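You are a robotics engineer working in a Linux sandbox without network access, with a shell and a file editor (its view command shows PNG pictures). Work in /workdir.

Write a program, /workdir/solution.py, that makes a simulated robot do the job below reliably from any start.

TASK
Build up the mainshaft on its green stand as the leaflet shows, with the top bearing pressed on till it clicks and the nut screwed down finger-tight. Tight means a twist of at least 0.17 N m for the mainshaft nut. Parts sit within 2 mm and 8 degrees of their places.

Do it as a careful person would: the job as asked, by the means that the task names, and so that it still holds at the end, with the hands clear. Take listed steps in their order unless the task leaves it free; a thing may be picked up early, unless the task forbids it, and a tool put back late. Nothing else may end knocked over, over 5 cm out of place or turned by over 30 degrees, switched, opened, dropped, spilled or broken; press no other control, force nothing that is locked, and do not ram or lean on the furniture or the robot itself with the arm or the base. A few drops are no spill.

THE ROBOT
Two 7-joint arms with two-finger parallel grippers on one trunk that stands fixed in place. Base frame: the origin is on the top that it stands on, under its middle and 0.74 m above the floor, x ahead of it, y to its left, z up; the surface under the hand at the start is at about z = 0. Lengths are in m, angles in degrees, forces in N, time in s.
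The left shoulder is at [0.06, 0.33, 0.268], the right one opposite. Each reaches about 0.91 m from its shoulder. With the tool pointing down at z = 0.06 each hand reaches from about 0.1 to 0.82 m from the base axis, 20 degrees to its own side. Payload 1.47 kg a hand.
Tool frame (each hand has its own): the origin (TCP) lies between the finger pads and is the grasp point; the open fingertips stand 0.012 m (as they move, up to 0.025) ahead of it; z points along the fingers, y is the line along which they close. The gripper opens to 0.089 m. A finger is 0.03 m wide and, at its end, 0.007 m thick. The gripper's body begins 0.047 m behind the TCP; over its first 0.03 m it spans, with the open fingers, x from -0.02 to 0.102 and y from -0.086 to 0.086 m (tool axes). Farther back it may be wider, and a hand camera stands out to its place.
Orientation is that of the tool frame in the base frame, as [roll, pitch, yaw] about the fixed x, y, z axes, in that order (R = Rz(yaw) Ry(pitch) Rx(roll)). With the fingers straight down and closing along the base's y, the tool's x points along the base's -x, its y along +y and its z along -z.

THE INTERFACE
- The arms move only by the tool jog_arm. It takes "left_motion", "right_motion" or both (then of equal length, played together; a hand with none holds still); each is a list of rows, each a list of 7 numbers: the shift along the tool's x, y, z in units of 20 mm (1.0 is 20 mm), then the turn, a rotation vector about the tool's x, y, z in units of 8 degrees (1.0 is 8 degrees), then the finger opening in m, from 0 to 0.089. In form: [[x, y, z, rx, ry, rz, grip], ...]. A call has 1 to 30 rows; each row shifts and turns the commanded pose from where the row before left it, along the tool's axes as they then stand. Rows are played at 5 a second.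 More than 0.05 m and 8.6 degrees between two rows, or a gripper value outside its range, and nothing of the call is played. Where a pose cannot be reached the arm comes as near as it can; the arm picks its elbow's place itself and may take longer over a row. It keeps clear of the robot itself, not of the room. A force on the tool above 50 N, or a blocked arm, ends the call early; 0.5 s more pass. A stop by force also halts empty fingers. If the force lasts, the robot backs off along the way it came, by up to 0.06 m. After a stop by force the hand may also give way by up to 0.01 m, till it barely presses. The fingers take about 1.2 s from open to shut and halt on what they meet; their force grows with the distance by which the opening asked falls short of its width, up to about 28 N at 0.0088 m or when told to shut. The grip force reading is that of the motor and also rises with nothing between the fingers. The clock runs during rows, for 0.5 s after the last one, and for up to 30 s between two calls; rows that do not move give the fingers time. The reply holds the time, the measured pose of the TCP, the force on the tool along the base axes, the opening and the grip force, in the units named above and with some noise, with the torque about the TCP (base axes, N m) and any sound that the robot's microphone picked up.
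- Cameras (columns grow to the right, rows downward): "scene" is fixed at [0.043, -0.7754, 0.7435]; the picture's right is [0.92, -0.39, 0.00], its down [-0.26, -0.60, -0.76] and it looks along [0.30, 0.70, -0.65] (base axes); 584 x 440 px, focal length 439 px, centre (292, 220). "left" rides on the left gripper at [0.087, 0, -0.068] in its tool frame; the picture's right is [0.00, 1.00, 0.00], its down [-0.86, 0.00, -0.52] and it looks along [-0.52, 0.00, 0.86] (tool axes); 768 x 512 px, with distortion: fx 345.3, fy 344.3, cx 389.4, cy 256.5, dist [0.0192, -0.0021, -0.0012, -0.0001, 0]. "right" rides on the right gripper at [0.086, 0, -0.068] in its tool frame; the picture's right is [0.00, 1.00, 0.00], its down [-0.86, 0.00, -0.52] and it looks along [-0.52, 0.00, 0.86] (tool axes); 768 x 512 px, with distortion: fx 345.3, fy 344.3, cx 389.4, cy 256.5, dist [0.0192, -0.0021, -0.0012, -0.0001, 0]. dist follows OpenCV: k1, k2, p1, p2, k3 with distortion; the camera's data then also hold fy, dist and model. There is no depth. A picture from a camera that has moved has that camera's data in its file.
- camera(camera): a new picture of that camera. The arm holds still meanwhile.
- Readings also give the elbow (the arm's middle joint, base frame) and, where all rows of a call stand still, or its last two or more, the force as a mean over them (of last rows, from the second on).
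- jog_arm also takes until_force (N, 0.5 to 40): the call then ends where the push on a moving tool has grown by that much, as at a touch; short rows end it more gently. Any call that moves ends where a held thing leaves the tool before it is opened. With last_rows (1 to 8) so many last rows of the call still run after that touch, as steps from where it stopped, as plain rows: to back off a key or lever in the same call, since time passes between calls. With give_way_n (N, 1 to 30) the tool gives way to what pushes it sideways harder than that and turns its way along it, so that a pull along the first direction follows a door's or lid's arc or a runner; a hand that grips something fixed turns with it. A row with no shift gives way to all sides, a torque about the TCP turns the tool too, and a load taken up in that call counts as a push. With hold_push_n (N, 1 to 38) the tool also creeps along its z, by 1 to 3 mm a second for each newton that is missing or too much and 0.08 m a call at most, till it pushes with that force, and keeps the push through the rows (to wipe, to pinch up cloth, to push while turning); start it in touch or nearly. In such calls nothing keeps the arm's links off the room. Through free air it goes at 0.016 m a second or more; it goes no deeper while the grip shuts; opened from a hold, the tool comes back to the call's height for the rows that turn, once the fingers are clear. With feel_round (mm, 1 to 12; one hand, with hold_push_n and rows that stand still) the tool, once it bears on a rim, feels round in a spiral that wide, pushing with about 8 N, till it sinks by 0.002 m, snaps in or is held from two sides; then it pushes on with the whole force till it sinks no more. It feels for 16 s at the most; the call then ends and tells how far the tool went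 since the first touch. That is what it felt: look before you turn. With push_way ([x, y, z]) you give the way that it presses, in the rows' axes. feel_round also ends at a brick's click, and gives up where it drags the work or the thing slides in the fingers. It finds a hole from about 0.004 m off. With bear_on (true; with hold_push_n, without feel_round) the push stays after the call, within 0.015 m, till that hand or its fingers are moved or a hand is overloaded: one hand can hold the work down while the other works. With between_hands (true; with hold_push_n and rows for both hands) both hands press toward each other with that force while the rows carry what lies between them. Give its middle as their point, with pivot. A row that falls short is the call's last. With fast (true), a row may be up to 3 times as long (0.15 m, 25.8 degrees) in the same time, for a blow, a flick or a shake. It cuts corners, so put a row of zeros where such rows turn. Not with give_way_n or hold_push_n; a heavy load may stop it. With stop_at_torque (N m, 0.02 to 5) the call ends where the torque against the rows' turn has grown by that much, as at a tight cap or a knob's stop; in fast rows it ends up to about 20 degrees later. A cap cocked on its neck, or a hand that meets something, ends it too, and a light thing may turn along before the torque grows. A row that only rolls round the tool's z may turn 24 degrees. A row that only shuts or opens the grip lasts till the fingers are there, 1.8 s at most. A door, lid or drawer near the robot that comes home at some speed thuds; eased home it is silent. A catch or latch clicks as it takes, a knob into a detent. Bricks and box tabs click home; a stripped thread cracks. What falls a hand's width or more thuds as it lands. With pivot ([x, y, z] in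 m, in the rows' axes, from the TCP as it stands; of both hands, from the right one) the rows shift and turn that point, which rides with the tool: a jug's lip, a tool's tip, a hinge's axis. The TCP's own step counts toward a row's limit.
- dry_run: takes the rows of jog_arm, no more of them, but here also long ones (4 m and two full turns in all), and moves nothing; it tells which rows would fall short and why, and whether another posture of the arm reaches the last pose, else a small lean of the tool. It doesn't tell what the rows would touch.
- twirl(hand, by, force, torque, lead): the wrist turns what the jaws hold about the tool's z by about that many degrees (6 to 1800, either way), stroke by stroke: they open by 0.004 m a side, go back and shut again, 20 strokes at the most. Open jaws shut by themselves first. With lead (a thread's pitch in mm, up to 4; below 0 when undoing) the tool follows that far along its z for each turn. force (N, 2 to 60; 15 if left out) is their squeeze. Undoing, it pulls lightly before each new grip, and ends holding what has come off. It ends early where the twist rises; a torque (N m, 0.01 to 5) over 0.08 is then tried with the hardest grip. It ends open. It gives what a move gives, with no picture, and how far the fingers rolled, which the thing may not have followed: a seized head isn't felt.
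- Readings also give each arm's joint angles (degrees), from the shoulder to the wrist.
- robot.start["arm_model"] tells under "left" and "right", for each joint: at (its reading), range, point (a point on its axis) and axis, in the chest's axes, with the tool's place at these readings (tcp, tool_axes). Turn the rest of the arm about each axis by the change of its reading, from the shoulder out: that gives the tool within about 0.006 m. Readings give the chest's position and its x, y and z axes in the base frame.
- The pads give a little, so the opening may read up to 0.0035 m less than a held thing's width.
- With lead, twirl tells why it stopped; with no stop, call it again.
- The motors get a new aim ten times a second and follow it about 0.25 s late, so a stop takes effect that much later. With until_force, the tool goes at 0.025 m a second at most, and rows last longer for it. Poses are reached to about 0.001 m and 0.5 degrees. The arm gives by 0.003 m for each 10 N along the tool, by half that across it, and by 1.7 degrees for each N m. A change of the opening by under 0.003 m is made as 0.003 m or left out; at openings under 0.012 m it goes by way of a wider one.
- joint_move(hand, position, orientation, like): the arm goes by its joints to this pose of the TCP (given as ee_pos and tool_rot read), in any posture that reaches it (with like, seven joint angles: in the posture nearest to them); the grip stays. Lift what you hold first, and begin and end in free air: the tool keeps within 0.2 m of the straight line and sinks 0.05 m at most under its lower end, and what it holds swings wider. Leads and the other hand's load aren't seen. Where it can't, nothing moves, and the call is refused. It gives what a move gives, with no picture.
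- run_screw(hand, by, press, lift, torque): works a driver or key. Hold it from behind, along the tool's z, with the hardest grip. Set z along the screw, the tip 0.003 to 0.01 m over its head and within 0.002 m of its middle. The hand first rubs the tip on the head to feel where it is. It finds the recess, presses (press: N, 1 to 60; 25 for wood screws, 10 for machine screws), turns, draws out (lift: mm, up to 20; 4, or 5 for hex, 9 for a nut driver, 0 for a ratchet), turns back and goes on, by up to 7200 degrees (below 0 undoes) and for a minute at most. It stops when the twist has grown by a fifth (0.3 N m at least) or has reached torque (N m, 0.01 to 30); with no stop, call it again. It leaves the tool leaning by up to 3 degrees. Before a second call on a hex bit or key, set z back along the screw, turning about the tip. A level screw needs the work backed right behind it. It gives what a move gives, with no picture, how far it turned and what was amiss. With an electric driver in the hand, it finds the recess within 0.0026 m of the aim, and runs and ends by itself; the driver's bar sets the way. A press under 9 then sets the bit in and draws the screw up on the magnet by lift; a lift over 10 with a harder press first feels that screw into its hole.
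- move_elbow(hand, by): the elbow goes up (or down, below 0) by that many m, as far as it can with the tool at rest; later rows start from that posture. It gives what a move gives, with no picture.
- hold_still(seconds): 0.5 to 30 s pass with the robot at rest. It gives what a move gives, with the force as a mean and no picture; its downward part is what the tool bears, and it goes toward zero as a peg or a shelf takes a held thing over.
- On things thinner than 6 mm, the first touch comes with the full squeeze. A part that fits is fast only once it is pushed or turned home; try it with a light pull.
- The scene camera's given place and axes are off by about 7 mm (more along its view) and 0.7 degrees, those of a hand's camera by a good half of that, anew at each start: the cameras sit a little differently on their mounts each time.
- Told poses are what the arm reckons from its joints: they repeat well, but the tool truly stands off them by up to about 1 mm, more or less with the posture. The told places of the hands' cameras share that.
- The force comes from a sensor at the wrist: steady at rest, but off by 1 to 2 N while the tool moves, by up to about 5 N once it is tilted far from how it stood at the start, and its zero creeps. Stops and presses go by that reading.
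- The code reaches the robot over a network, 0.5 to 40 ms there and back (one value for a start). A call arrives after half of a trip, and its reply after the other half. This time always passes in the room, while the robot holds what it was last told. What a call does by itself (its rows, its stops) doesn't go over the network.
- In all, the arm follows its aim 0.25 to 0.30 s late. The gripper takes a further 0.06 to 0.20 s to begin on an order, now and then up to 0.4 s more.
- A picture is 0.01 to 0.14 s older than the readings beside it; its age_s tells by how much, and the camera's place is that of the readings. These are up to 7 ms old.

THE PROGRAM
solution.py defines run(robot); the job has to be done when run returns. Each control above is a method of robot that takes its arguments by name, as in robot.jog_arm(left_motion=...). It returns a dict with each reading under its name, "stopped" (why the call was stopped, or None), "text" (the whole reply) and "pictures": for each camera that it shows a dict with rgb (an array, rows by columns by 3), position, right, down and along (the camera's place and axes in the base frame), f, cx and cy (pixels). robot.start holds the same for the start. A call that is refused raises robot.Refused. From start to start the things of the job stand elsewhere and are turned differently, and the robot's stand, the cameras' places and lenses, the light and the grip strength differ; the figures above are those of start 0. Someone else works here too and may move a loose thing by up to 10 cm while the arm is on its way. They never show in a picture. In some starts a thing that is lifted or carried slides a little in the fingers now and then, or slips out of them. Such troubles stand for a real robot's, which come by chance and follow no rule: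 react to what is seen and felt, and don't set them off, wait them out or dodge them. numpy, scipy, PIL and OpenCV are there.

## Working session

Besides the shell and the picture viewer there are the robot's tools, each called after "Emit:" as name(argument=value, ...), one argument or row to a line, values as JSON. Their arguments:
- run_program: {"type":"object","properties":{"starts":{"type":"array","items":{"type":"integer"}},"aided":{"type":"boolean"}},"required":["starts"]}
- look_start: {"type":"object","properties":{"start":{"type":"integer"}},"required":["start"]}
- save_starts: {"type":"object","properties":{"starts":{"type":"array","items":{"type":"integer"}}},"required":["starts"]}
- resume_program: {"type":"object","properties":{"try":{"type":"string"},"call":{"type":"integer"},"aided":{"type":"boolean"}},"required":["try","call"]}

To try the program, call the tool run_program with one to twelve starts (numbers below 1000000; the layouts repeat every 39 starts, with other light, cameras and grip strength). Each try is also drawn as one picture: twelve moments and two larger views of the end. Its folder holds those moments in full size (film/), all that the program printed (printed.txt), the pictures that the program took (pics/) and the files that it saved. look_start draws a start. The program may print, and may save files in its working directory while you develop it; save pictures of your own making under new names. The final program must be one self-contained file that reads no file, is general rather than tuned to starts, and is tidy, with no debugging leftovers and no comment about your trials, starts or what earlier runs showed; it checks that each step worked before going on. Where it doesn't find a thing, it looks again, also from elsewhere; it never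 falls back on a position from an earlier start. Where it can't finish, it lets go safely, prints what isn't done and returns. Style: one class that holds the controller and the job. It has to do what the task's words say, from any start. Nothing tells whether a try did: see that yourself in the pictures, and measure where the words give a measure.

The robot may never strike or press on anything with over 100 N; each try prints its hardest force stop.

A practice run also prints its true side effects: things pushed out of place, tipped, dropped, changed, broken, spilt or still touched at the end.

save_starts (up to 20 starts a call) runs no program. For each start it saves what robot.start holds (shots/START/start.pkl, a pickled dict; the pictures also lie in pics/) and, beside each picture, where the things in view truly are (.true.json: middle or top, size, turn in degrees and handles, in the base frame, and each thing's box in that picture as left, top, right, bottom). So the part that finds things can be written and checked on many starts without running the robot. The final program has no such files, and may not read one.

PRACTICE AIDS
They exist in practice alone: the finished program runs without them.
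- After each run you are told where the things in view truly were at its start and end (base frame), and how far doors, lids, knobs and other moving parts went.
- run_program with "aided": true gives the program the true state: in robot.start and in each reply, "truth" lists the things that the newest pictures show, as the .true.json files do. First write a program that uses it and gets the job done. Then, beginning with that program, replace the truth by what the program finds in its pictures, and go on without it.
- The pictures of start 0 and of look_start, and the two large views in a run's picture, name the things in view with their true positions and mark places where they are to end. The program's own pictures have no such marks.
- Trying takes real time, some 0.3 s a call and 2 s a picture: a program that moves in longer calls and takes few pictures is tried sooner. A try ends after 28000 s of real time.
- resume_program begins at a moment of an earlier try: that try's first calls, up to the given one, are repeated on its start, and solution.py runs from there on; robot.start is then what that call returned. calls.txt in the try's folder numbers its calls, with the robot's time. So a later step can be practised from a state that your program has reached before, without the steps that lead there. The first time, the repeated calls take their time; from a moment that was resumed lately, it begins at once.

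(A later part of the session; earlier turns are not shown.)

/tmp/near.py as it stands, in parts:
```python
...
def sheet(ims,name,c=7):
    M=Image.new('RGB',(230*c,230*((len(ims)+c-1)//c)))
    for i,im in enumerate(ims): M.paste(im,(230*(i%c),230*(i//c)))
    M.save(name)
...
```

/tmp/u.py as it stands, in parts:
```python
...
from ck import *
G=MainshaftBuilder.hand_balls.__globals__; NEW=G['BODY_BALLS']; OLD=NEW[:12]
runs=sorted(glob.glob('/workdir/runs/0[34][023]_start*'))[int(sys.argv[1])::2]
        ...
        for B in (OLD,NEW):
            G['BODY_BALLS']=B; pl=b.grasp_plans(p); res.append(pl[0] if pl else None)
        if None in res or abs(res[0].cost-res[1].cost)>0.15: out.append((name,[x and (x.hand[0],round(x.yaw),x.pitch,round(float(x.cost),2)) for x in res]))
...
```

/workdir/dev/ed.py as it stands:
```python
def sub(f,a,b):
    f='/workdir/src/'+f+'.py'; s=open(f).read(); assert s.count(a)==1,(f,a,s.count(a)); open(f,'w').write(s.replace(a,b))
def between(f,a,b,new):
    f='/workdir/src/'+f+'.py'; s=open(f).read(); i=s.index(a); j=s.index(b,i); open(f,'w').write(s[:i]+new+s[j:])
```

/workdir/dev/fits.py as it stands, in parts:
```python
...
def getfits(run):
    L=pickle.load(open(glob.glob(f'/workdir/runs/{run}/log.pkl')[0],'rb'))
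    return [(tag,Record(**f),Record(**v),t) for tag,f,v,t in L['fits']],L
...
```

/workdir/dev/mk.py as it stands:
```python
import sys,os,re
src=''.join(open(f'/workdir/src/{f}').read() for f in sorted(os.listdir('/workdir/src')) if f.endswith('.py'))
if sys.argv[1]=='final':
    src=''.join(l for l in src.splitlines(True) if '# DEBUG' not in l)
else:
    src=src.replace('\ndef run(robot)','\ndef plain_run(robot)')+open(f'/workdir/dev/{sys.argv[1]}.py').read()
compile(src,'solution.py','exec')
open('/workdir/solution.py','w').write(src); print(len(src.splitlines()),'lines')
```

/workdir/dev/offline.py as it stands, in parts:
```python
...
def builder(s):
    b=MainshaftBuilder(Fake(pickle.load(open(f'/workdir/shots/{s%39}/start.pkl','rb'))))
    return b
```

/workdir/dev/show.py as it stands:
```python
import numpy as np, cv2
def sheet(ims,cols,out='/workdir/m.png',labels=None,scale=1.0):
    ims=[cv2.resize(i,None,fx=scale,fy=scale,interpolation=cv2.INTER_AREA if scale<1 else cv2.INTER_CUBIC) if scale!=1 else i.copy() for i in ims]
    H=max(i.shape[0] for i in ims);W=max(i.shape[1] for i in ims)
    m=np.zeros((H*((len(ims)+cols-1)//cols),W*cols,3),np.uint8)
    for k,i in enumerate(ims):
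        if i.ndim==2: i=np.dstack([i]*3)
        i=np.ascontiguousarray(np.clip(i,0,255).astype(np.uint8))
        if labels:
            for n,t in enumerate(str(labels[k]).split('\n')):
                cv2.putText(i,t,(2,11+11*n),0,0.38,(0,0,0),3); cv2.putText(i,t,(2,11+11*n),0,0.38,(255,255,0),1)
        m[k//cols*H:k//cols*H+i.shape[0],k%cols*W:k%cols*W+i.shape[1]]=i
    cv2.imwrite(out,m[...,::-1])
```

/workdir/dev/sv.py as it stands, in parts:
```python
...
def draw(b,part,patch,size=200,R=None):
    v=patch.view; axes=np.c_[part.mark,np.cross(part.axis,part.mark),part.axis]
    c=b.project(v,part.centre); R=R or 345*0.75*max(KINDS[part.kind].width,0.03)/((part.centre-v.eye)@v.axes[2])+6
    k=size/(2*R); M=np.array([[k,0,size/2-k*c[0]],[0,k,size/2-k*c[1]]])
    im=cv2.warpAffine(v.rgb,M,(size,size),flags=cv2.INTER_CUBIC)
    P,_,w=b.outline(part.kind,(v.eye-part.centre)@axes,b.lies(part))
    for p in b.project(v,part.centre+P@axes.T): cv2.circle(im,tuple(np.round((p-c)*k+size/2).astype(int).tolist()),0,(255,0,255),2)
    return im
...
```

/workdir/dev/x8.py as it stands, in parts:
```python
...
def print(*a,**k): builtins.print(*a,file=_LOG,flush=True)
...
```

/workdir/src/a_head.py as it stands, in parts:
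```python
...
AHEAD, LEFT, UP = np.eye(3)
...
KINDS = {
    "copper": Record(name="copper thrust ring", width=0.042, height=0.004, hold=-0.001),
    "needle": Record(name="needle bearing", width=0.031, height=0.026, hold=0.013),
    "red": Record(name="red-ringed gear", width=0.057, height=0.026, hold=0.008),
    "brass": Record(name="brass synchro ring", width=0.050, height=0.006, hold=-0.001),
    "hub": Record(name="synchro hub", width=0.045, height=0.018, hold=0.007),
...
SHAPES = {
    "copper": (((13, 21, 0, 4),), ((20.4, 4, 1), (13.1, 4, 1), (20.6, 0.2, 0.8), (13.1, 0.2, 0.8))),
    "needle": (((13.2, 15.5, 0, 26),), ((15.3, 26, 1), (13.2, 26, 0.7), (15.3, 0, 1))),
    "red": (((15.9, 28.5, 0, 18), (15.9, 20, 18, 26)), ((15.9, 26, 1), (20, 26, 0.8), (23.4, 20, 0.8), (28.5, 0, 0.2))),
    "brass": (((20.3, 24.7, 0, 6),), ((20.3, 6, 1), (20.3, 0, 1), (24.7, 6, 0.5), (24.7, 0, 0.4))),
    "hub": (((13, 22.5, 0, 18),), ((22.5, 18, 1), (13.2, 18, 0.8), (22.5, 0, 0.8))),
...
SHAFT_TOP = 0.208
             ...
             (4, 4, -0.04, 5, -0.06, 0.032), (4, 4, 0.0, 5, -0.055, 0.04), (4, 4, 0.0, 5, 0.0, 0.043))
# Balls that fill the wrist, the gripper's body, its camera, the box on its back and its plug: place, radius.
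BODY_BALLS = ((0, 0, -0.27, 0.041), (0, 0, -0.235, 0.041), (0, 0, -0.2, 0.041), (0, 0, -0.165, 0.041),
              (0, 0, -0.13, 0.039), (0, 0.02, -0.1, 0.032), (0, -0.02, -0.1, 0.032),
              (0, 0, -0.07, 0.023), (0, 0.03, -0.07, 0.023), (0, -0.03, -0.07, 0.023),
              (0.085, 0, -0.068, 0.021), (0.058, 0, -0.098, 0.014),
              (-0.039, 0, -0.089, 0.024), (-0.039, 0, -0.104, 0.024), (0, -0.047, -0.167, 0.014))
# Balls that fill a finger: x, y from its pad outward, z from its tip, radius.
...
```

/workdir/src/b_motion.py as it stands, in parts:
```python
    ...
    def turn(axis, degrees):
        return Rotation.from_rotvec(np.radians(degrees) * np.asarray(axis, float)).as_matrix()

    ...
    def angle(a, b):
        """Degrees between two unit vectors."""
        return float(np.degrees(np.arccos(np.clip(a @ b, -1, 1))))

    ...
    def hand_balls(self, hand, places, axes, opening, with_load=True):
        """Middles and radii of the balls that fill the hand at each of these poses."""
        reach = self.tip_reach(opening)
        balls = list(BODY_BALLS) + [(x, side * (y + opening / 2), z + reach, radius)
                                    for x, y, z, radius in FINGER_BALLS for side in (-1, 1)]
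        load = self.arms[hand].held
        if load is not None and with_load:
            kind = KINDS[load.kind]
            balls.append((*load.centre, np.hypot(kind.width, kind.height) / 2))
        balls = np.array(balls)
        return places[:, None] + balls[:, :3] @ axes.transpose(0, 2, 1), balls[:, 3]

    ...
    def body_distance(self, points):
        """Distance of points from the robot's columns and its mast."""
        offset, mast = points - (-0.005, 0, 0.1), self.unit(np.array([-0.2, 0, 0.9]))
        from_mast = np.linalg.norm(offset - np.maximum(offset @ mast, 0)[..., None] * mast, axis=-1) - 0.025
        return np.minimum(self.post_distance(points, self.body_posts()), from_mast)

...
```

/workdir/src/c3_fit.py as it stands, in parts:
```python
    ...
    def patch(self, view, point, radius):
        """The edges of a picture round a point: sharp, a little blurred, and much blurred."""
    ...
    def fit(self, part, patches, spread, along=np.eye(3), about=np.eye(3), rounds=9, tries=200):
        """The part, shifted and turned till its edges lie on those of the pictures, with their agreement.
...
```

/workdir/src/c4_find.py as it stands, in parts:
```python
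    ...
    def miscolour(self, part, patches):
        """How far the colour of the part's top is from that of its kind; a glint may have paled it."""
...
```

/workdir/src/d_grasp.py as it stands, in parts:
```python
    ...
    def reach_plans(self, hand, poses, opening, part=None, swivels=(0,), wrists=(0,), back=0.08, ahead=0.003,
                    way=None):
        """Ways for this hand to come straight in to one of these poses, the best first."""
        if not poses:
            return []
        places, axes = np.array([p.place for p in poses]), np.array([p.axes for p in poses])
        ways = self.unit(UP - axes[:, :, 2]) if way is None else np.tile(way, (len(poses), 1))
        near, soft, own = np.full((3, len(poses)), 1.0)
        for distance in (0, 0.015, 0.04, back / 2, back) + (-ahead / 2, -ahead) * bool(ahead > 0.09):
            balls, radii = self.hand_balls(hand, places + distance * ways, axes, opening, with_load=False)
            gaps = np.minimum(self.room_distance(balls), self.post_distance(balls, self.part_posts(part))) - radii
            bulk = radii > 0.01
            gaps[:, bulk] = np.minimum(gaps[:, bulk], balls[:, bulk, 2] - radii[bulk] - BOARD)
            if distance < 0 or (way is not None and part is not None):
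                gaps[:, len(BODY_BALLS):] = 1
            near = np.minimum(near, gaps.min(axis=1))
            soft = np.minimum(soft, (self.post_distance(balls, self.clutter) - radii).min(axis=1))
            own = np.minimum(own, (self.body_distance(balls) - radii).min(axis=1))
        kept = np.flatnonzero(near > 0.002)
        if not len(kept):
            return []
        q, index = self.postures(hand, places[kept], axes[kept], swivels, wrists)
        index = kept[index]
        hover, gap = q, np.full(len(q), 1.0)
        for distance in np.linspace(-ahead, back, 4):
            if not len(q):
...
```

```bash
cd /workdir; python - <<'E'
import sys; sys.path.insert(0,'dev')
from ed import *
sub('a_head','''# Balls that fill the wrist, the gripper's body, its camera, the box on its back and its plug: place, radius.''','''# Balls that fill the wrist, the gripper's body, its camera and its plug: place in the tool frame, radius.''')
sub('a_head','''              (0.085, 0, -0.068, 0.021), (0.058, 0, -0.098, 0.014),
              (-0.039, 0, -0.089, 0.024), (-0.039, 0, -0.104, 0.024), (0, -0.047, -0.167, 0.014))''','''              (0.085, 0, -0.068, 0.021), (0.058, 0, -0.098, 0.014), (0, -0.047, -0.167, 0.014))
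# Balls that fill the box on the gripper's back.
BOX_BALLS = tuple((-0.042, y, z, 0.018) for y in (-0.006, 0.006) for z in (-0.089, -0.105))''')
sub('b_motion','''        balls = list(BODY_BALLS) + [(x, side * (y + opening / 2), z + reach, radius)
                                    for x, y, z, radius in FINGER_BALLS for side in (-1, 1)]''','''        balls = list(BODY_BALLS + BOX_BALLS) + [(x, side * (y + opening / 2), z + reach, radius)
                                                for x, y, z, radius in FINGER_BALLS for side in (-1, 1)]''')
sub('d_grasp','''        near, soft, own = np.full((3, len(poses)), 1.0)
''','''        near, soft, own = np.full((3, len(poses)), 1.0)
        box = slice(len(BODY_BALLS), len(BODY_BALLS + BOX_BALLS))
''')
sub('d_grasp','gaps[:, len(BODY_BALLS):] = 1','gaps[:, box.stop:] = 1')
sub('d_grasp','own = np.minimum(own, (self.body_distance(balls) - radii).min(axis=1))','own = np.minimum(own, np.delete(self.body_distance(balls) - radii, box, axis=1).min(axis=1))')
E
sed -i "s/NEW=G\['BODY_BALLS'\]; OLD=NEW\[:12\]/NEW=G['BOX_BALLS']; OLD=()/; s/G\['BODY_BALLS'\]=B/G['BOX_BALLS']=B/" /tmp/u.py
export OMP_NUM_THREADS=1 OPENBLAS_NUM_THREADS=1; (python /tmp/u.py 0 > /tmp/u0.txt 2>&1 &) ; timeout 550 python /tmp/u.py 1 > /tmp/u1.txt 2>&1; sleep 8; cat /tmp/u0.txt /tmp/u1.txt | grep -v '\[\]'
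```

```text
032_start120 3 [('yellow', [('r', 195, 15, 1.32), ('r', 195, 15, 1.7)]), ('nut', [('l', 138, 0, 0.23), ('l', 138, 0, 0.6)])]
032_start135 18 [('nut', [('r', 207, 0, 0.57), ('r', 207, 8, 0.79)])]
033_start149 32 [('blue', [('l', 180, 0, 0.53), ('l', 135, 0, 0.76)]), ('yellow', [('r', 180, 0, 0.64), ('l', 165, 15, 0.82)])]
040_start166 10 [('yellow', [('l', 15, 0, 0.53), ('l', 0, 15, 0.89)])]
040_start174 18 [('nut', [('r', 206, 0, 0.5), ('r', 206, 8, 0.73)])]
040_start178 22 [('nut', [('r', 17, 8, 5.46), ('l', 137, -40, 5.83)])]
032_start124 7 [('blue', [('r', 240, -28, 1.86), ('r', 180, 25, 2.35)]), ('green', [('r', 75, 0, 0.99), ('l', 105, 8, 1.46)])]
032_start133 16 [('yellow', [('r', 0, 0, 0.73), ('r', 345, 15, 1.02)])]
033_start140 23 [('hub', [('l', 180, 0, 0.22), ('r', 240, 8, 0.64)])]
033_start142 25 [('needle', [('r', 195, 8, 1.56), ('r', 195, 8, 1.75)])]
033_start146 29 [('spacer', [None, None])]
033_start154 37 [('yellow', [('r', 240, 0, 0.34), ('r', 210, 15, 0.87)])]
040_start163 7 [('green', [('r', 75, 0, 1.0), ('l', 105, 8, 1.4)])]
040_start172 16 [('yellow', [('r', 0, 0, 0.71), ('r', 345, 8, 0.97)])]
```

```bash
cd /workdir; python dev/mk.py x8; tail -22 dev/x8.py; python -c "
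for l in (22,29,7,3,37,32): print(l,[s for s in range(1100,1250) if s%39==l])"
```

```text
1967 lines
        if k not in s.dropped and arm.over_shaft and s.rng.random()<chance:
            plans=s.shaft_plans(h,arm.held,0.19); s.park(HANDS[h=='left'])
            way=s.route(h,plans[0].hover) if plans else None
            if way:
                pts=[s.joints(h)]+way; u=s.rng.uniform(0.05,1)*len(way); i=int(u)
                for q in pts[1:i+1]+[pts[i]+(u-i)*(pts[i+1]-pts[i])]: s.swing_to(h,q)
                s.move(h,opening=KINDS[k].width+0.012); s.note(s.robot.hold_still(seconds=1.0)); s.dropped.append(k); arm.way_out=None
                print('DROPPED',k,(s.pose(h)[0]-np.r_[s.stand,0])*1000)
                s.check_hold(h)
        s.dropped.append(k)
        return X.hang_over_shaft(s,h,seat)
    def study(s):
        t=time.time(); X.study(s); print('  study %.0fs'%(time.time()-t))
        s.surveys[-1].update(parts=[dict(vars(p)) for p in s.parts],boards=[vars(p) for p in s.boards],refuted=list(s.refuted),time=s.state['time'])
        pickle.dump(s.surveys[-1],open('sv%d.pkl'%(len(s.surveys)-1),'wb')); s.surveys[-1]=None
def run(robot):
    x=D(robot); x.fits=[]; x.surveys=[]; x.dropped=[]; x.rng=np.random.default_rng(int(os.getcwd().split('start')[-1])); t0=time.time()
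    try: x.build()
    finally:
        print('real',round(time.time()-t0),'sim',x.state['time'],'needed',x.needed)
        pickle.dump(dict(fits=x.fits,surveys=[]),open('log.pkl','wb'))
        builtins.print('needed',x.needed)
22 [1114, 1153, 1192, 1231]
29 [1121, 1160, 1199, 1238]
7 [1138, 1177, 1216]
3 [1134, 1173, 1212]
37 [1129, 1168, 1207, 1246]
32 [1124, 1163, 1202, 1241]
```

Emit:
run_program(
  starts=[1131,1153,1160,1177],
)

```text
start 1131: the program ran to its end; ended at 1757 s after 1100 calls; force stops 0; side effects: none; picture: runs/055_start1131/film.png
truly, at the start (base frame, m): copper thrust ring middle [0.252, -0.112, 0.019], turned -89.0 degrees; needle bearing middle [0.191, 0.269, 0.017], turned 4.0 degrees; red-ringed gear middle [0.428, 0.178, 0.022], turned -147.0 degrees; brass synchro ring middle [0.243, 0.124, 0.02], turned -59.0 degrees; synchro hub middle [0.078, -0.134, 0.009], turned -127.0 degrees; grooved shift sleeve middle [0.328, 0.121, 0.021], turned -37.0 degrees; brass synchro ring middle [0.339, -0.195, 0.02], turned -23.0 degrees; needle bearing middle [0.422, -0.198, 0.022], turned 7.0 degrees; blue-ringed gear middle [0.423, -0.311, 0.022], turned -160.0 degrees; yellow-ringed gear middle [0.386, 0.015, 0.009], turned 166.0 degrees; distance sleeve middle [0.221, 0.32, 0.015], turned 159.0 degrees; green-ringed gear middle [0.122, -0.041, 0.008], turned -113.0 degrees; black lock washer middle [0.332, 0.291, 0.019], turned 51.0 degrees; mainshaft bearing middle [0.182, -0.405, 0.007], turned -74.0 degrees; mainshaft nut middle [0.083, 0.23, 0.007], turned 60.0 degrees; mainshaft leaflet middle [0.619, -0.069, 0.133], turned -92.0 degrees
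truly, at the end (base frame, m): red-ringed gear middle [0.28, 0.0, 0.071], turned 6.0 degrees; brass synchro ring middle [0.281, -0.001, 0.105], turned -87.0 degrees; grooved shift sleeve middle [0.281, 0.0, 0.093], turned -76.0 degrees; blue-ringed gear middle [0.281, -0.001, 0.115], turned -115.0 degrees; yellow-ringed gear middle [0.28, 0.0, 0.137], turned 153.0 degrees; distance sleeve middle [0.28, 0.0, 0.151], turned 143.0 degrees; green-ringed gear middle [0.28, 0.0, 0.165], turned -92.0 degrees; black lock washer middle [0.022, 0.065, 0.002], turned 47.0 degrees; mainshaft bearing middle [0.28, 0.0, 0.18], turned 28.0 degrees; mainshaft nut middle [0.28, 0.0, 0.197], turned 170.0 degrees
needed []

start 1153: the program ran to its end; ended at 1564 s after 1032 calls; force stops 0; side effects: none; picture: runs/055_start1153/film.png
truly, at the start (base frame, m): copper thrust ring middle [0.24, -0.32, 0.019], turned -90.0 degrees; needle bearing middle [0.108, 0.121, 0.013], turned -167.0 degrees; red-ringed gear middle [0.443, -0.092, 0.022], turned 9.0 degrees; brass synchro ring middle [0.243, -0.076, 0.02], turned -57.0 degrees; synchro hub middle [0.436, -0.465, 0.018], turned -28.0 degrees; grooved shift sleeve middle [0.058, -0.097, 0.012], turned -4.0 degrees; brass synchro ring middle [0.325, -0.405, 0.02], turned -24.0 degrees; needle bearing middle [0.347, -0.603, 0.013], turned 80.0 degrees; blue-ringed gear middle [0.41, -0.197, 0.013], turned -57.0 degrees; yellow-ringed gear middle [0.166, -0.159, 0.009], turned -84.0 degrees; distance sleeve middle [0.463, 0.071, 0.011], turned 106.0 degrees; green-ringed gear middle [0.317, -0.509, 0.017], turned 16.0 degrees; black lock washer middle [0.327, 0.094, 0.019], turned 53.0 degrees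; mainshaft bearing middle [0.232, -0.425, 0.016], turned -130.0 degrees; mainshaft nut middle [0.212, -0.236, 0.007], turned 107.0 degrees; right gear board middle [0.325, -0.405, 0.009], turned -90.0 degrees
truly, at the end (base frame, m): red-ringed gear middle [0.28, -0.201, 0.071], turned 25.0 degrees; grooved shift sleeve middle [0.279, -0.199, 0.093], turned -39.0 degrees; blue-ringed gear middle [0.28, -0.2, 0.115], turned -47.0 degrees; yellow-ringed gear middle [0.28, -0.2, 0.137], turned -93.0 degrees; black lock washer middle [0.28, -0.201, 0.189], turned 75.0 degrees; mainshaft bearing middle [0.28, -0.2, 0.18], turned -57.0 degrees; mainshaft nut middle [0.28, -0.2, 0.197], turned -83.0 degrees; pump cover middle [0.29, 0.38, 0.069], turned -90.0 degrees; brass wear plate middle [0.29, 0.38, 0.055], turned -90.0 degrees; flange nut middle [0.29, 0.324, 0.082], turned -90.0 degrees
needed []

start 1160: the program ran to its end; ended at 1619 s after 1008 calls; force stops 0; side effects: none; picture: runs/055_start1160/film.png
truly, at the start (base frame, m): copper thrust ring middle [0.147, -0.063, 0.019], turned -91.0 degrees; needle bearing middle [0.063, 0.205, 0.013], turned -70.0 degrees; red-ringed gear middle [0.433, 0.382, 0.022], turned -61.0 degrees; brass synchro ring middle [0.24, 0.22, 0.02], turned -57.0 degrees; synchro hub middle [0.197, -0.252, 0.018], turned 155.0 degrees; grooved shift sleeve middle [0.431, 0.046, 0.012], turned 132.0 degrees; brass synchro ring middle [0.23, -0.149, 0.02], turned -25.0 degrees; needle bearing middle [0.353, 0.054, 0.013], turned 154.0 degrees; blue-ringed gear middle [0.308, -0.239, 0.022], turned 178.0 degrees; yellow-ringed gear middle [0.391, 0.255, 0.018], turned -122.0 degrees; distance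 sleeve middle [0.196, 0.401, 0.014], turned 139.0 degrees; green-ringed gear middle [0.462, 0.139, 0.008], turned 82.0 degrees; black lock washer middle [0.325, 0.39, 0.019], turned 53.0 degrees; mainshaft bearing middle [0.156, 0.031, 0.007], turned 106.0 degrees; mainshaft nut middle [0.166, 0.153, 0.007], turned -151.0 degrees; mainshaft leaflet middle [0.612, 0.076, 0.133], turned -94.0 degrees
truly, at the end (base frame, m): red-ringed gear middle [0.28, 0.101, 0.071], turned -68.0 degrees; brass synchro ring middle [0.28, 0.1, 0.105], turned -88.0 degrees; grooved shift sleeve middle [0.281, 0.1, 0.093], turned 40.0 degrees; blue-ringed gear middle [0.28, 0.1, 0.115], turned -134.0 degrees; yellow-ringed gear middle [0.28, 0.1, 0.137], turned -149.0 degrees; distance sleeve middle [0.281, 0.1, 0.151], turned 8.0 degrees; green-ringed gear middle [0.28, 0.1, 0.165], turned 148.0 degrees; black lock washer middle [0.28, 0.1, 0.189], turned -88.0 degrees; mainshaft bearing middle [0.28, 0.1, 0.18], turned 69.0 degrees; mainshaft nut middle [0.28, 0.1, 0.197], turned 140.0 degrees; flange nut middle [0.29, 0.736, 0.082], turned -90.0 degrees; pump cover middle [0.29, 0.68, 0.069], turned -90.0 degrees; wooden gear block middle [0.26, 0.51, 0.013], turned -90.0 degrees
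needed []

start 1177: the program ran to its end; ended at 2247 s after 1399 calls; force stops 0; side effects: ms third was dropped, not set down; ms bearing was dropped, not set down; ms second was dropped, not set down; picture: runs/055_start1177/film.png
truly, at the start (base frame, m): copper thrust ring middle [0.192, -0.164, 0.019], turned -91.0 degrees; needle bearing middle [0.311, 0.128, 0.022], turned -25.0 degrees; red-ringed gear middle [0.356, 0.246, 0.022], turned 30.0 degrees; brass synchro ring middle [0.19, 0.07, 0.02], turned -57.0 degrees; synchro hub middle [0.365, -0.208, 0.018], turned 63.0 degrees; grooved shift sleeve middle [0.015, 0.169, 0.012], turned -116.0 degrees; brass synchro ring middle [0.276, -0.25, 0.02], turned -25.0 degrees; needle bearing middle [0.11, -0.164, 0.013], turned 57.0 degrees; blue-ringed gear middle [0.137, -0.455, 0.013], turned -167.0 degrees; yellow-ringed gear middle [0.302, -0.047, 0.013], turned -138.0 degrees; distance sleeve middle [0.093, 0.228, 0.006], turned 111.0 degrees; green-ringed gear middle [0.01, -0.096, 0.008], turned 48.0 degrees; black lock washer middle [0.275, 0.24, 0.019], turned 53.0 degrees; mainshaft nut middle [0.37, -0.092, 0.007], turned -7.0 degrees; mainshaft leaflet middle [0.524, -0.049, 0.133], turned -93.0 degrees; left gear board middle [0.275, 0.155, 0.009], turned -90.0 degrees
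truly, at the end (base frame, m): red-ringed gear middle [0.23, -0.051, 0.071], turned 23.0 degrees; brass synchro ring middle [0.23, -0.049, 0.105], turned -89.0 degrees; grooved shift sleeve middle [0.229, -0.05, 0.093], turned 175.0 degrees; blue-ringed gear middle [0.23, -0.049, 0.115], turned 61.0 degrees; yellow-ringed gear middle [0.23, -0.05, 0.137], turned -152.0 degrees; mainshaft nut middle [0.23, -0.05, 0.197], turned 34.0 degrees; pump cover middle [0.24, 0.53, 0.069], turned -90.0 degrees; brass wear plate middle [0.24, 0.53, 0.055], turned -90.0 degrees; flange nut middle [0.24, 0.474, 0.082], turned -90.0 degrees; pump gear middle [0.21, 0.36, 0.036], turned -90.0 degrees
needed []
```

```bash
cd /workdir; sed -n '/== washer/,$p' runs/055_start1131/log.txt | cut -c1-200 | head -90; grep -E "DROPPED|Mishap|change|real" runs/055_start11{53,60,77}/log.txt | cut -c1-170
```

```text
== washer 1395.3
plan left 210 0 0.018 0.06 [  8. -31.   0. 164.   0.  47.  38.]
  #78 sight washer [331.7 290.8  19.1] tilt 3 score 0.80
  #79 sight washer [329.8 290.3  16.8] tilt 1 score 0.82
  closed l 330.6 291.5 40.5  F [0.0, 0.1, 1.4] -0.02 w 0.0304 28.2 
DROPPED washer [  1.3   3.4 283.3]
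Mishap: the lock washer slipped out of the fingers.
== washer 1422.5
change washer 0.784 [1.131, 1.272]
  #80 on shaft 3.2 0.9/0.42 washer [280.1  -1.8 191.7] tilt 2 score 0.42
  #81 on shaft 3.2 0.9/0.42 washer [280.1  -1.8 191.7] tilt 2 score 0.42
== nut 1442.4
survey 18 views 1493.1 {'left': (True, array([  1.1,  -4.2,   5.9,  -7.5, -12.3,   6.3])), 'right': (True, array([-0.7, -0.2,  2.1, -3.8,  3.8,  4.7]))} 2 boards
  nut 83 229 6 t0 0.93
  study 8s
plan left 89.2969908086172 35 0.018 2.53 [ 60. -27.  27. 162.   6.  77. -14.]
  #82 sight nut [ 82.3 229.5   6.9] tilt 1 score 0.89
  #83 sight nut [ 82.3 230.3   6.4] tilt 1 score 0.88
  closed l 82.1 221.7 30.5  F [0.3, 0.3, 0.5] -0.04 w 0.0241 27.4 
  #84 held nut [279.4  -0.4 261.3] tilt 3 score 0.65
     held [ 7.  -0.  24.4] -> [ 6.6  0.  25. ] pitch 35.1 -> 37.8
  lower 188.0 -> 214.8 l 289.5 0.2 245.1 TOUCH F [-1.0, -0.2, 3.1] 0.02 w 0.0241 27.8 
  felt -> 211.1 l 292.8 3.1 241.3  F [-1.0, 1.7, 4.9] -0.02 w 0.0241 27.8 ['the left tool went since the first touch: [0.0025, 0.0018, -0.0023]']
  lower 188.0 -> 211.1 l 292.9 2.9 241.3 TOUCH F [-0.6, 0.6, 1.8] -0.02 w 0.0241 27.8 
  felt -> 211.3 l 292.6 0.3 241.5  F [0.7, 0.2, 3.5] 0.02 w 0.0241 28.4 ['the left tool went since the first touch: [-0.0003, -0.0023, 0.0]']
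  lower 188.0 -> 211.3 l 292.4 0.5 241.5 TOUCH F [0.1, 0.4, 1.6] 0.0 w 0.0241 27.7 
  #85 held FAR nut [267.5  -3.8 242.1] tilt 14 score 0.69
     held [ 4.1  2.9 27. ] -> [ 6.   0.  50.3] pitch 37.8 -> 51.5
  #86 held FAR nut [290.7  11.4 276.5] tilt 10 score 0.67
     held [ 6.   0.  50.3] -> [ 4.5 -0.  29.3] pitch 51.5 -> 42.0
  #87 held nut [278.7   0.7 262.9] tilt 2 score 0.62
     held [ 4.5 -0.  29.3] -> [ 3.8 -0.  29. ] pitch 42.0 -> 43.6
   ['heard: thud'] 1567.9
  lower 188.0 -> 207.1 l 296.3 6.1 237.3 TOUCH F [-0.2, 0.4, 1.2] 0.04 w 0.0241 27.9 ['heard: thud']
  STOP 1575.5 stopped in row 3 (left hand): it sank and bears again, or is held from two sides; the commanded pose is now the measured one
  felt -> 199.4 l 290.7 3.9 229.3 stopped in row 3 (left hand): it sank and bears again, or is held from two sides; the commanded pose is now the measured one F [-0.7, -0.3, 1.2] 0.06 w 0.0241 27.7 ['
  lower 188.0 -> 199.3 l 290.7 3.9 229.3 TOUCH F [-0.9, 0.2, 1.0] 0.06 w 0.0241 28.4 
  #88 on shaft 9.2 0.2/0.67 nut [278.9  -0.4 205.7] tilt 1 score 0.67
  #89 on shaft 9.2 0.2/0.67 nut [278.9  -0.4 205.7] tilt 1 score 0.67
  twirl l 280.1 -0.5 223.2  F [0.0, 0.1, 0.3] -0.02 w 0.0372 0.1 ['fingers rolled: 1010.0', 'strokes: 7']
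  twirl l 280.4 -0.4 218.4  F [0.3, 0.1, 0.3] -0.02 w 0.0416 0.0 ['fingers rolled: 1060.0', 'strokes: 7']
  STOP 1744.2 the twist at the wrist rose to the torque asked for
  twirl l 279.8 -0.1 218.8 the twist at the wrist rose to the torque asked for F [0.3, 0.1, 0.3] -0.02 w 0.0404 0.0 ['fingers rolled: 86.0', 'strokes: 3']
  #90 on shaft 0.0 0.2/0.54 nut [278.9  -0.5 196.5] tilt 0 score 0.54
  #91 on shaft 0.0 0.2/0.54 nut [278.9  -0.5 196.5] tilt 0 score 0.54
The mainshaft is built up, with the bearing pressed home and the nut tight.
real 2300 sim 1756.8 needed []
runs/055_start1153/log.txt:DROPPED bearing [  10.4 -113.3  250.3]
runs/055_start1153/log.txt:Mishap: the mainshaft bearing slipped out of the fingers.
runs/055_start1153/log.txt:DROPPED washer [ 30.3  45.2 261.6]
runs/055_start1153/log.txt:Mishap: the lock washer slipped out of the fingers.
runs/055_start1153/log.txt:change washer 0.042 [0.082, 0.042]
runs/055_start1153/log.txt:DROPPED nut [247.1  92.2 389.9]
runs/055_start1153/log.txt:Mishap: the mainshaft nut slipped out of the fingers.
runs/055_start1153/log.txt:Mishap: the mainshaft nut slipped out of the fingers.
runs/055_start1153/log.txt:real 2123 sim 1564.0 needed []
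runs/055_start1160/log.txt:Mishap: the brass synchro ring slipped out of the fingers.
runs/055_start1160/log.txt:DROPPED spacer [ -7.3 240.1 201.6]
runs/055_start1160/log.txt:Mishap: the distance sleeve slipped out of the fingers.
runs/055_start1160/log.txt:Mishap: the mainshaft bearing slipped out of the fingers.
runs/055_start1160/log.txt:change bearing 0.064 [0.064, 0.071]
runs/055_start1160/log.txt:DROPPED washer [ 99.8 205.1 205.7]
runs/055_start1160/log.txt:Mishap: the lock washer slipped out of the fingers.
runs/055_start1160/log.txt:real 2239 sim 1619.3 needed []
runs/055_start1177/log.txt:DROPPED brass [  42.4 -120.4  265.3]
runs/055_start1177/log.txt:Mishap: the brass synchro ring slipped out of the fingers.
runs/055_start1177/log.txt:DROPPED blue [ -25.4 -413.2  202.7]
runs/055_start1177/log.txt:Mishap: the blue-ringed gear slipped out of the fingers.
runs/055_start1177/log.txt:DROPPED yellow [ -3.4  13.2 291.8]
runs/055_start1177/log.txt:Mishap: the yellow-ringed gear slipped out of the fingers.
runs/055_start1177/log.txt:change yellow 0.064 [0.072, 0.069]
runs/055_start1177/log.txt:DROPPED spacer [  9.8  52.4 270.1]
runs/055_start1177/log.txt:Mishap: the distance sleeve slipped out of the fingers.
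runs/055_start1177/log.txt:change spacer 0.039 [0.108, 0.039]
runs/055_start1177/log.txt:DROPPED bearing [  3.    3.6 286.1]
runs/055_start1177/log.txt:Mishap: the mainshaft bearing slipped out of the fingers.
runs/055_start1177/log.txt:change bearing 0.028 [0.032, 0.041]
runs/055_start1177/log.txt:DROPPED washer [ 28.4  45.5 263.1]
runs/055_start1177/log.txt:Mishap: the lock washer slipped out of the fingers.
runs/055_start1177/log.txt:change washer 0.037 [0.037, 0.048]
runs/055_start1177/log.txt:DROPPED nut [133.  -24.5 133. ]
runs/055_start1177/log.txt:Mishap: the mainshaft nut slipped out of the fingers.
runs/055_start1177/log.txt:real 2959 sim 2246.8 needed []
```

```bash
cd /workdir; cat dev/fits.py; python dev/fits.py 055_start1131:80,81,84,85,86,87; grep -h -E "on shaft.*washer" runs/0{27,29,32,33,40,51,52,53,55}_*/log.txt | awk 'NR%2==1{print $4,$5,$(NF-2),$NF}' | sort -k4 | tr '\n' ';'
```

```text
import sys; sys.path.insert(0,'/workdir/dev')
from sv import *
from show import sheet
def getfits(run):
    L=pickle.load(open(glob.glob(f'/workdir/runs/{run}/log.pkl')[0],'rb'))
    return [(tag,Record(**f),Record(**v),t) for tag,f,v,t in L['fits']],L
if __name__=='__main__':
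    b=builder(0); ims=[];labs=[]
    for arg in sys.argv[1:]:
        run,ids=arg.split(':'); F,_=getfits(run)
        for i in (range(len(F)) if ids=='all' else [k for k in range(len(F)) if ids in F[k][0]+' '+F[k][1].kind] if not ids[0].isdigit() else map(int,ids.split(','))):
            tag,f,v,t=F[i]; ims.append(draw(b,f,Record(view=v),220,R=min(v.rgb.shape[0]/2,345*1.0*max(KINDS[f.kind].width,0.036)/((f.centre-v.eye)@v.axes[2])))); labs.append('%s #%d %s %s\n%.2f z%.1f t%.0f'%(run.split('start')[-1],i,tag,f.kind,f.score,f.centre[2]*1000,b.angle(f.axis,UP)))
    sheet(ims,6,labels=labs)
3.2 0.9/0.42 2 0.42;0.1 1.0/0.46 2 0.46;1.9 0.7/0.39 13 0.46;2.3 1.0/0.46 1 0.46;2.5 0.9/0.48 3 0.48;2.9 0.3/0.48 2 0.48;0.7 0.7/0.49 1 0.49;1.6 1.9/0.42 10 0.49;2.0 0.3/0.49 1 0.49;2.7 0.8/0.49 1 0.49;1.6 0.6/0.50 2 0.50;2.4 1.1/0.50 2 0.50;1.2 1.0/0.51 2 0.51;1.6 0.4/0.51 3 0.51;1.9 0.5/0.51 2 0.51;1.9 0.9/0.51 3 0.51;2.0 0.3/0.51 2 0.51;2.5 0.7/0.51 2 0.51;3.6 0.4/0.51 1 0.51;1.0 0.9/0.52 2 0.52;1.1 0.3/0.52 2 0.52;1.4 1.2/0.44 0 0.52;1.5 1.0/0.52 1 0.52;1.8 0.3/0.52 2 0.52;1.9 0.3/0.52 1 0.52;2.6 1.2/0.52 1 0.52;1.3 0.5/0.53 1 0.53;1.3 1.3/0.53 2 0.53;1.5 0.5/0.53 3 0.53;1.6 0.3/0.53 2 0.53;0.8 0.4/0.54 2 0.54;1.4 0.5/0.54 2 0.54;1.8 0.5/0.54 2 0.54;0.8 0.4/0.55 3 0.55;1.0 0.1/0.55 1 0.55;1.8 0.6/0.55 1 0.55;2.0 0.9/0.55 2 0.55;2.0 1.5/0.55 1 0.55;2.7 0.7/0.55 1 0.55;0.1 0.5/0.56 1 0.56;0.3 0.2/0.56 1 0.56;0.6 0.9/0.56 3 0.56;1.1 0.5/0.56 1 0.56;1.4 0.6/0.56 1 0.56;1.9 0.7/0.56 2 0.56;1.9 1.2/0.56 1 0.56;2.1 0.8/0.56 2 0.56;2.1 0.9/0.56 2 0.56;1.1 2.0/0.49 7 0.57;1.3 0.8/0.57 2 0.57;1.4 0.9/0.57 2 0.57;1.5 0.6/0.57 1 0.57;1.6 0.7/0.57 1 0.57;2.2 0.5/0.57 1 0.57;2.4 0.4/0.57 1 0.57;2.5 1.6/0.57 2 0.57;2.6 1.1/0.53 5 0.57;0.9 0.9/0.58 1 0.58;1.2 0.7/0.58 1 0.58;1.3 2.0/0.50 11 0.58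;1.4 0.7/0.58 4 0.58;1.6 0.5/0.58 3 0.58;2.1 0.4/0.58 1 0.58;3.5 0.5/0.58 3 0.58;1.1 0.1/0.59 1 0.59;1.2 0.9/0.59 2 0.59;1.5 0.7/0.59 1 0.59;1.8 0.7/0.59 1 0.59;-0.2 0.2/0.60 2 0.60;1.4 1.5/0.55 5 0.60;1.1 0.6/0.61 1 0.61;1.3 1.2/0.61 1 0.61;1.7 0.1/0.63 2 0.63;
```

View /workdir/m.png

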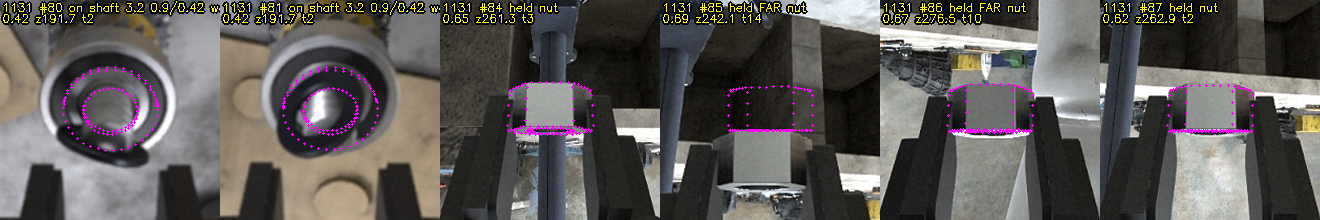

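```bash
cd /workdir; cat src/c3_fit.py | sed -n 1,113p; grep -n "def patch" -A16 src/c1_views.py
```

```text
    # --------------------------------------------------------- fitting part shapes

    @staticmethod
    def edge_field(rgb, blur=0.6, faint=0.018):
        """Where an image has edges, and their direction as the cosine and sine of twice the angle."""
        smooth = cv2.GaussianBlur(rgb.astype(np.float32), (0, 0), blur)
        grey = smooth.mean(axis=2)
        dx, dy = (cv2.Scharr(1.8 * smooth - 0.8 * grey[..., None], -1, x, 1 - x, scale=1 / 32) for x in (1, 0))
        xx, yy, xy = ((a * b).mean(axis=2) for a, b in ((dx, dx), (dy, dy), (dx, dy)))
        strongest = cv2.dilate(xx + yy, np.ones((2 * round(blur) + 1,) * 2))
        least = (faint * (grey + 10)) ** 2 / (blur + 0.4) + 2 * np.percentile((xx + yy)[::2, ::2], 35)
        return (np.dstack([xx - yy, 2 * xy]) / (strongest + least)[..., None]).astype(np.float32)

    def patch(self, view, point, radius):
        """The edges of a picture round a point: sharp, a little blurred, and much blurred."""
        scale = view.focal[0] / max((point - view.eye) @ view.axes[2], 0.04)
        middle, size = self.project(view, point), np.array(view.rgb.shape[1::-1])
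        low = np.clip(middle - 1.4 * radius * scale, 0, size - 8).astype(int)
        high = np.clip(middle + 1.4 * radius * scale, low + 8, size).astype(int)
        rgb = view.rgb[low[1]:high[1], low[0]:high[0]]
        sharp, smooth = self.edge_field(rgb), self.edge_field(rgb, 0.4 + 0.0007 * scale)
        return Record(view=view, corner=low, scale=scale,
                      fields=(1.5 * cv2.GaussianBlur(sharp, (0, 0), 0.5), 1.15 * smooth,
                              0.5 * smooth + cv2.GaussianBlur(smooth, (0, 0), 0.001 * scale)))

    @staticmethod
    def outline(kind, eye, lying):
        """Points, directions and weights of the edges that show from the eye, from the part's middle."""
        rings, circles = (np.array(table, float) for table in SHAPES[kind])
        if lying:
            circles = np.array([(radius, height, 1) for radius in rings[0, :2] for height in rings[0, 2:]])
        eye = eye * 1000 + (0, 0, rings[:, 3].max() / 2)
        around = np.tile(np.radians(np.arange(5, 360, 10)), len(circles))
        radius, height, weight = circles.repeat(36, axis=0).T
        facing = np.where((kind == "nut") & (radius > 10), (around // (np.pi / 3) + 0.5) * np.pi / 3, around)
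        radius = radius / np.cos(around - facing)
        points = np.c_[radius * np.cos(around), radius * np.sin(around), height]
        ways = np.c_[-np.sin(facing), np.cos(facing), 0 * facing]
        _, wall, bottom, top = rings[0]
        aside = np.hypot(*eye[:2])
        sides = np.arctan2(eye[1], eye[0]) + np.arccos(min(wall / aside, 1)) * np.array([-1, 1])
        if kind == "nut":
            sides, wall = np.radians(np.arange(0, 360, 60)), wall / np.cos(np.pi / 6)
        lines = [(wall * np.cos(side), wall * np.sin(side), z)
                 for side in sides for z in np.linspace(bottom, top, 9)[1::2]]
        points, ways = np.vstack([points, lines]), np.vstack([ways, np.tile(UP, (len(lines), 1))])
        facing = abs(eye[2]) / np.linalg.norm(eye)
        weight = np.r_[weight * min(0.2 + 2.5 * facing, 1),
                       np.full(len(lines), (top - bottom) / 10 * np.sqrt(1 - facing ** 2))]
        rays = (eye - points) / np.linalg.norm(eye - points, axis=1, keepdims=True)
        ahead = points[:, None] + rays[:, None] * np.array([-1.5, 1, 2, 3, 5, 7, 10, 13, 17, 21, 25, 30])[:, None]
        out, up = np.hypot(ahead[..., :1], ahead[..., 1:2]), ahead[..., 2:]
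        solid = ((out > rings[:, 0] + 0.2) & (out < rings[:, 1] - 0.2)
                 & (up > rings[:, 2]) & (up < rings[:, 3])).any(axis=2)
        free, weight = ~solid[:, 1:].any(axis=1), weight * np.where(solid[:, 0] & (kind in BLACK), 0.4, 1)
        return (points[free] - (0, 0, rings[:, 3].max() / 2)) / 1000, ways[free], weight[free]

    @staticmethod
    def axes_of(part):
        return np.c_[part.mark, np.cross(part.axis, part.mark), part.axis]

    def agreement(self, part, patches, steps, level):
        """How well the pictures' edges follow the part's after each small shift and turn of the part.

        Also gives the quadratic form that tells how far a step moves the edges.
        """
        axes = self.axes_of(part)
        total, weights, form = np.zeros(len(steps)), 0.0, np.zeros((6, 6))
        for patch in patches:
            view = patch.view
            points, ways, weight = self.outline(part.kind, (view.eye - part.centre) @ axes, self.lies(part))
            arms, ways = points @ axes.T, ways @ axes.T
            shown = self.shows(view, part.centre + arms)
            arms, ways, weight = arms[shown], ways[shown], weight[shown]
            pixels = self.project(view, part.centre + arms + 1e-4 * np.eye(4, 3, -1)[:, None])
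            slope = (pixels[1:] - pixels[0]).transpose(1, 2, 0) / 1e-4
            x, y = self.unit(np.einsum("nij,nj->ni", slope, ways)).T
            slope = np.concatenate([slope, np.cross(arms[:, None], slope)], axis=2)
            moved = (steps @ slope.reshape(-1, 6).T).reshape(len(steps), -1, 2) + (pixels[0] - patch.corner)
            wanted = weight[:, None] * np.c_[y * y - x * x, -2 * x * y]
            total += self.sample(patch.fields[level], moved).reshape(len(steps), -1) @ wanted.ravel()
            across = (slope[:, 0] * y[:, None] - slope[:, 1] * x[:, None]) / patch.scale
            form, weights = form + across.T @ (across * weight[:, None]), weights + weight.sum()
        return total / max(weights, 25), form / max(weights, 25)

    def fit(self, part, patches, spread, along=np.eye(3), about=np.eye(3), rounds=9, tries=200):
        """The part, shifted and turned till its edges lie on those of the pictures, with their agreement.

        The spread tells how far off it may be along three axes (m) and about three axes (radians).
        """
        part = Record(**vars(part))
        basis = block_diag(along.T, about.T) * np.array(spread)[:, None]
        gone, steps = np.zeros(6), self.random.standard_normal((3 * tries, 6))
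        for size in 0.0007 * 0.7 ** np.arange(rounds):
            level = 2 if size > 0.0004 else int(size > 0.0002 or part.kind == "hub")
            steps[0] = 0
            scores, form = self.agreement(part, patches, steps @ basis, level)
            order = np.argsort(0.004 * ((gone + steps) ** 2).sum(axis=1) - scores)
            step, part.score = steps[order[0]], scores[order[0]]
            gone, turn = gone + step, Rotation.from_rotvec((step @ basis)[3:]).as_matrix()
            part.centre, part.axis, part.mark = part.centre + (step @ basis)[:3], turn @ part.axis, turn @ part.mark
            scatter = np.linalg.cholesky(np.linalg.inv(3 * np.eye(6) + basis @ form @ basis.T / size ** 2))
            parents = steps[order[self.random.exponential(tries / 40, tries).astype(int) % tries]]
            steps = parents - step + self.random.standard_normal((tries, 6)) @ scatter.T * 0.7
        return part

    def best_patches(self, views, point, radius, most):
        """Patches of the pictures that show the place round a point best."""
        ring = point + radius * 0.6 * np.array([(0, 0, 0), (1, 0, 0), (0, 1, 0), (-1, 0, 0), (0, -1, 0)])
        worth = np.array([self.shows(view, ring).mean() ** 3 * self.unit(view.eye - point)[2] ** 2
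                          / np.linalg.norm(view.eye - point) for view in views])
        return [self.patch(views[i], point, radius) for i in np.argsort(-worth)[:most] if worth[i] > 0.3 * worth.max()]
```

```bash
cd /workdir; cat > /tmp/w.py <<'E'
import sys; sys.path.insert(0,'/workdir/dev')
from fits import *
b=builder(0)
def hooked(b,name,views,tip):
    kind=KINDS[name]; bore=SHAPES[name][0][0][0]/1000; out=[]
    for yaw in range(0,360,30):
        level=b.turn(UP,yaw); axes=level@b.turn(LEFT,60)
        part=Record(kind=name,centre=np.r_[tip,SHAFT_TOP]+0.008*level[:,0]+axes@(-bore,0,kind.height/2)*(1,1,0)+axes@(bore,0,kind.height/2)*UP,axis=axes[:,2],mark=axes[:,0])
        patches=[b.patch(v,part.centre,0.045) for v in views]
        f=b.fit(part,patches,(0.002,0.002,0.004,0.2,0.2,0.2),rounds=7,tries=250)
        f.raw=f.score; f.score-=b.miscolour(f,patches); out.append(f)
    return out
ims=[];labs=[]
for r in ['055_start1131']+[x.split('/')[-1] for x in sorted(glob.glob('/workdir/runs/040_*'))]:
    F,_=getfits(r); ids=[i for i,f in enumerate(F) if 'on shaft' in f[0] and f[1].kind=='washer'][-2:]
    views=[F[i][2] for i in ids]; f0=F[ids[0]][1]; tip=f0.centre[:2]-f0.aside
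    o=hooked(b,'washer',views,tip); f=max(o,key=lambda f:f.score)
    print(r,'level %.2f'%f0.score,'hooked',' '.join('%.2f'%x.score for x in o),'raw %.2f'%f.raw,((f.centre-np.r_[tip,0])*1000).round(1),round(b.angle(f.axis,UP)))
    if len(ims)<12:
      for v in views: ims.append(draw(b,f,Record(view=v),260,R=60)); labs.append('%.2f'%f.score)
sheet(ims,6,labels=labs)
E
python /tmp/w.py
```

```text
Traceback (most recent call last):
  File "/tmp/w.py", line 17, in <module>
    o=hooked(b,'washer',views,tip); f=max(o,key=lambda f:f.score)
  File "/tmp/w.py", line 11, in hooked
    f.raw=f.score; f.score-=b.miscolour(f,patches); out.append(f)
                            ~~~~~~~~~~~^^^^^^^^^^^
  File "src", line 937, in miscolour
  File "src", line 683, in tint
TypeError: unsupported operand type(s) for /: 'float' and 'NoneType'
```

View /workdir/m.png

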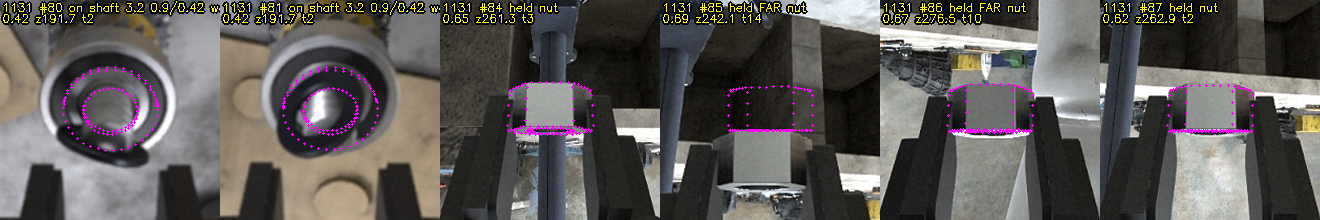

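```bash
cd /workdir; sed -i "s/    F,_=getfits(r); ids/    d=pickle.load(open(sorted(glob.glob('\/workdir\/runs\/'+r+'\/ck_*'))[-1],'rb'))\n    for h in HANDS: b.arms[h].grey=d['arms'][h]['grey']\n    F,_=getfits(r); ids/" /tmp/w.py; python /tmp/w.py
```

```text
Traceback (most recent call last):
  File "/tmp/w.py", line 15, in <module>
    d=pickle.load(open(sorted(glob.glob('/workdir/runs/'+r+'/ck_*'))[-1],'rb'))
AttributeError: Can't get attribute 'Refused' on <module '__main__' from '/tmp/w.py'>
```

View /workdir/m.png

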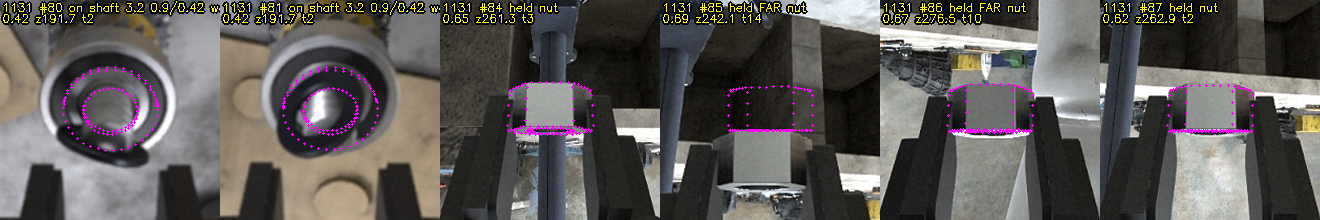

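```bash
cd /workdir; sed -i "s/^b=builder(0)/b=builder(0); Refused=Fake.Refused/" /tmp/w.py; python /tmp/w.py
```

```text
055_start1131 level 0.42 hooked 0.34 0.39 0.36 0.46 0.57 0.56 0.48 0.21 0.28 0.35 0.42 0.40 raw 0.57 [ -5.3   3.9 201.1] 71
040_start156 level 0.58 hooked 0.43 0.51 0.36 0.40 0.25 0.42 0.38 0.16 0.29 0.41 0.44 0.48 raw 0.51 [  1.6   0.9 194.3] 51
040_start158 level 0.55 hooked 0.42 0.32 0.22 0.39 0.43 0.39 0.49 0.34 0.37 0.40 0.44 0.40 raw 0.49 [ -0.5   0.3 195.3] 51
040_start160 level 0.57 hooked 0.37 0.32 0.13 0.27 0.25 0.39 0.45 0.44 0.32 0.36 0.39 0.44 raw 0.45 [ -3.5  -1.2 196.4] 56
040_start162 level 0.52 hooked 0.45 0.36 0.10 0.52 0.38 0.48 0.46 0.34 0.34 0.41 0.27 0.36 raw 0.52 [-1.000e-01  1.200e+00  1.943e+02] 57
040_start163 level 0.52 hooked 0.34 0.19 0.29 0.23 0.43 0.45 0.39 0.36 0.38 0.46 0.34 0.48 raw 0.48 [  0.5  -0.4 194.4] 53
040_start166 level 0.53 hooked 0.29 0.40 0.39 0.43 0.33 0.30 0.15 0.38 0.41 0.44 0.37 0.36 raw 0.44 [  1.2  -1.7 195.6] 43
040_start169 level 0.49 hooked 0.28 0.16 0.13 0.19 0.26 0.35 0.46 0.44 0.26 0.43 0.37 0.32 raw 0.46 [ -2.   -1.1 196.8] 57
040_start170 level 0.57 hooked 0.51 0.34 0.42 0.30 0.38 0.17 0.36 0.30 0.42 0.43 0.41 0.45 raw 0.51 [  1.8  -0.2 193.9] 46
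040_start172 level 0.53 hooked 0.35 0.32 0.34 0.29 0.25 0.30 0.40 0.37 0.29 0.29 0.39 0.37 raw 0.40 [ -1.7   0.4 195.6] 56
040_start174 level 0.57 hooked 0.36 0.18 0.21 0.28 0.25 0.38 0.48 0.33 0.38 0.44 0.40 0.41 raw 0.48 [ -2.3  -0.3 196.3] 54
040_start176 level 0.57 hooked 0.41 0.31 0.41 0.43 0.46 0.43 0.46 0.33 0.39 0.41 0.43 0.46 raw 0.46 [ -0.5  -0.4 193.3] 57
040_start178 level 0.51 hooked 0.41 0.46 0.38 0.45 0.36 0.21 0.40 0.39 0.44 0.45 0.40 0.35 raw 0.46 [  3.    0.9 195.2] 48
```

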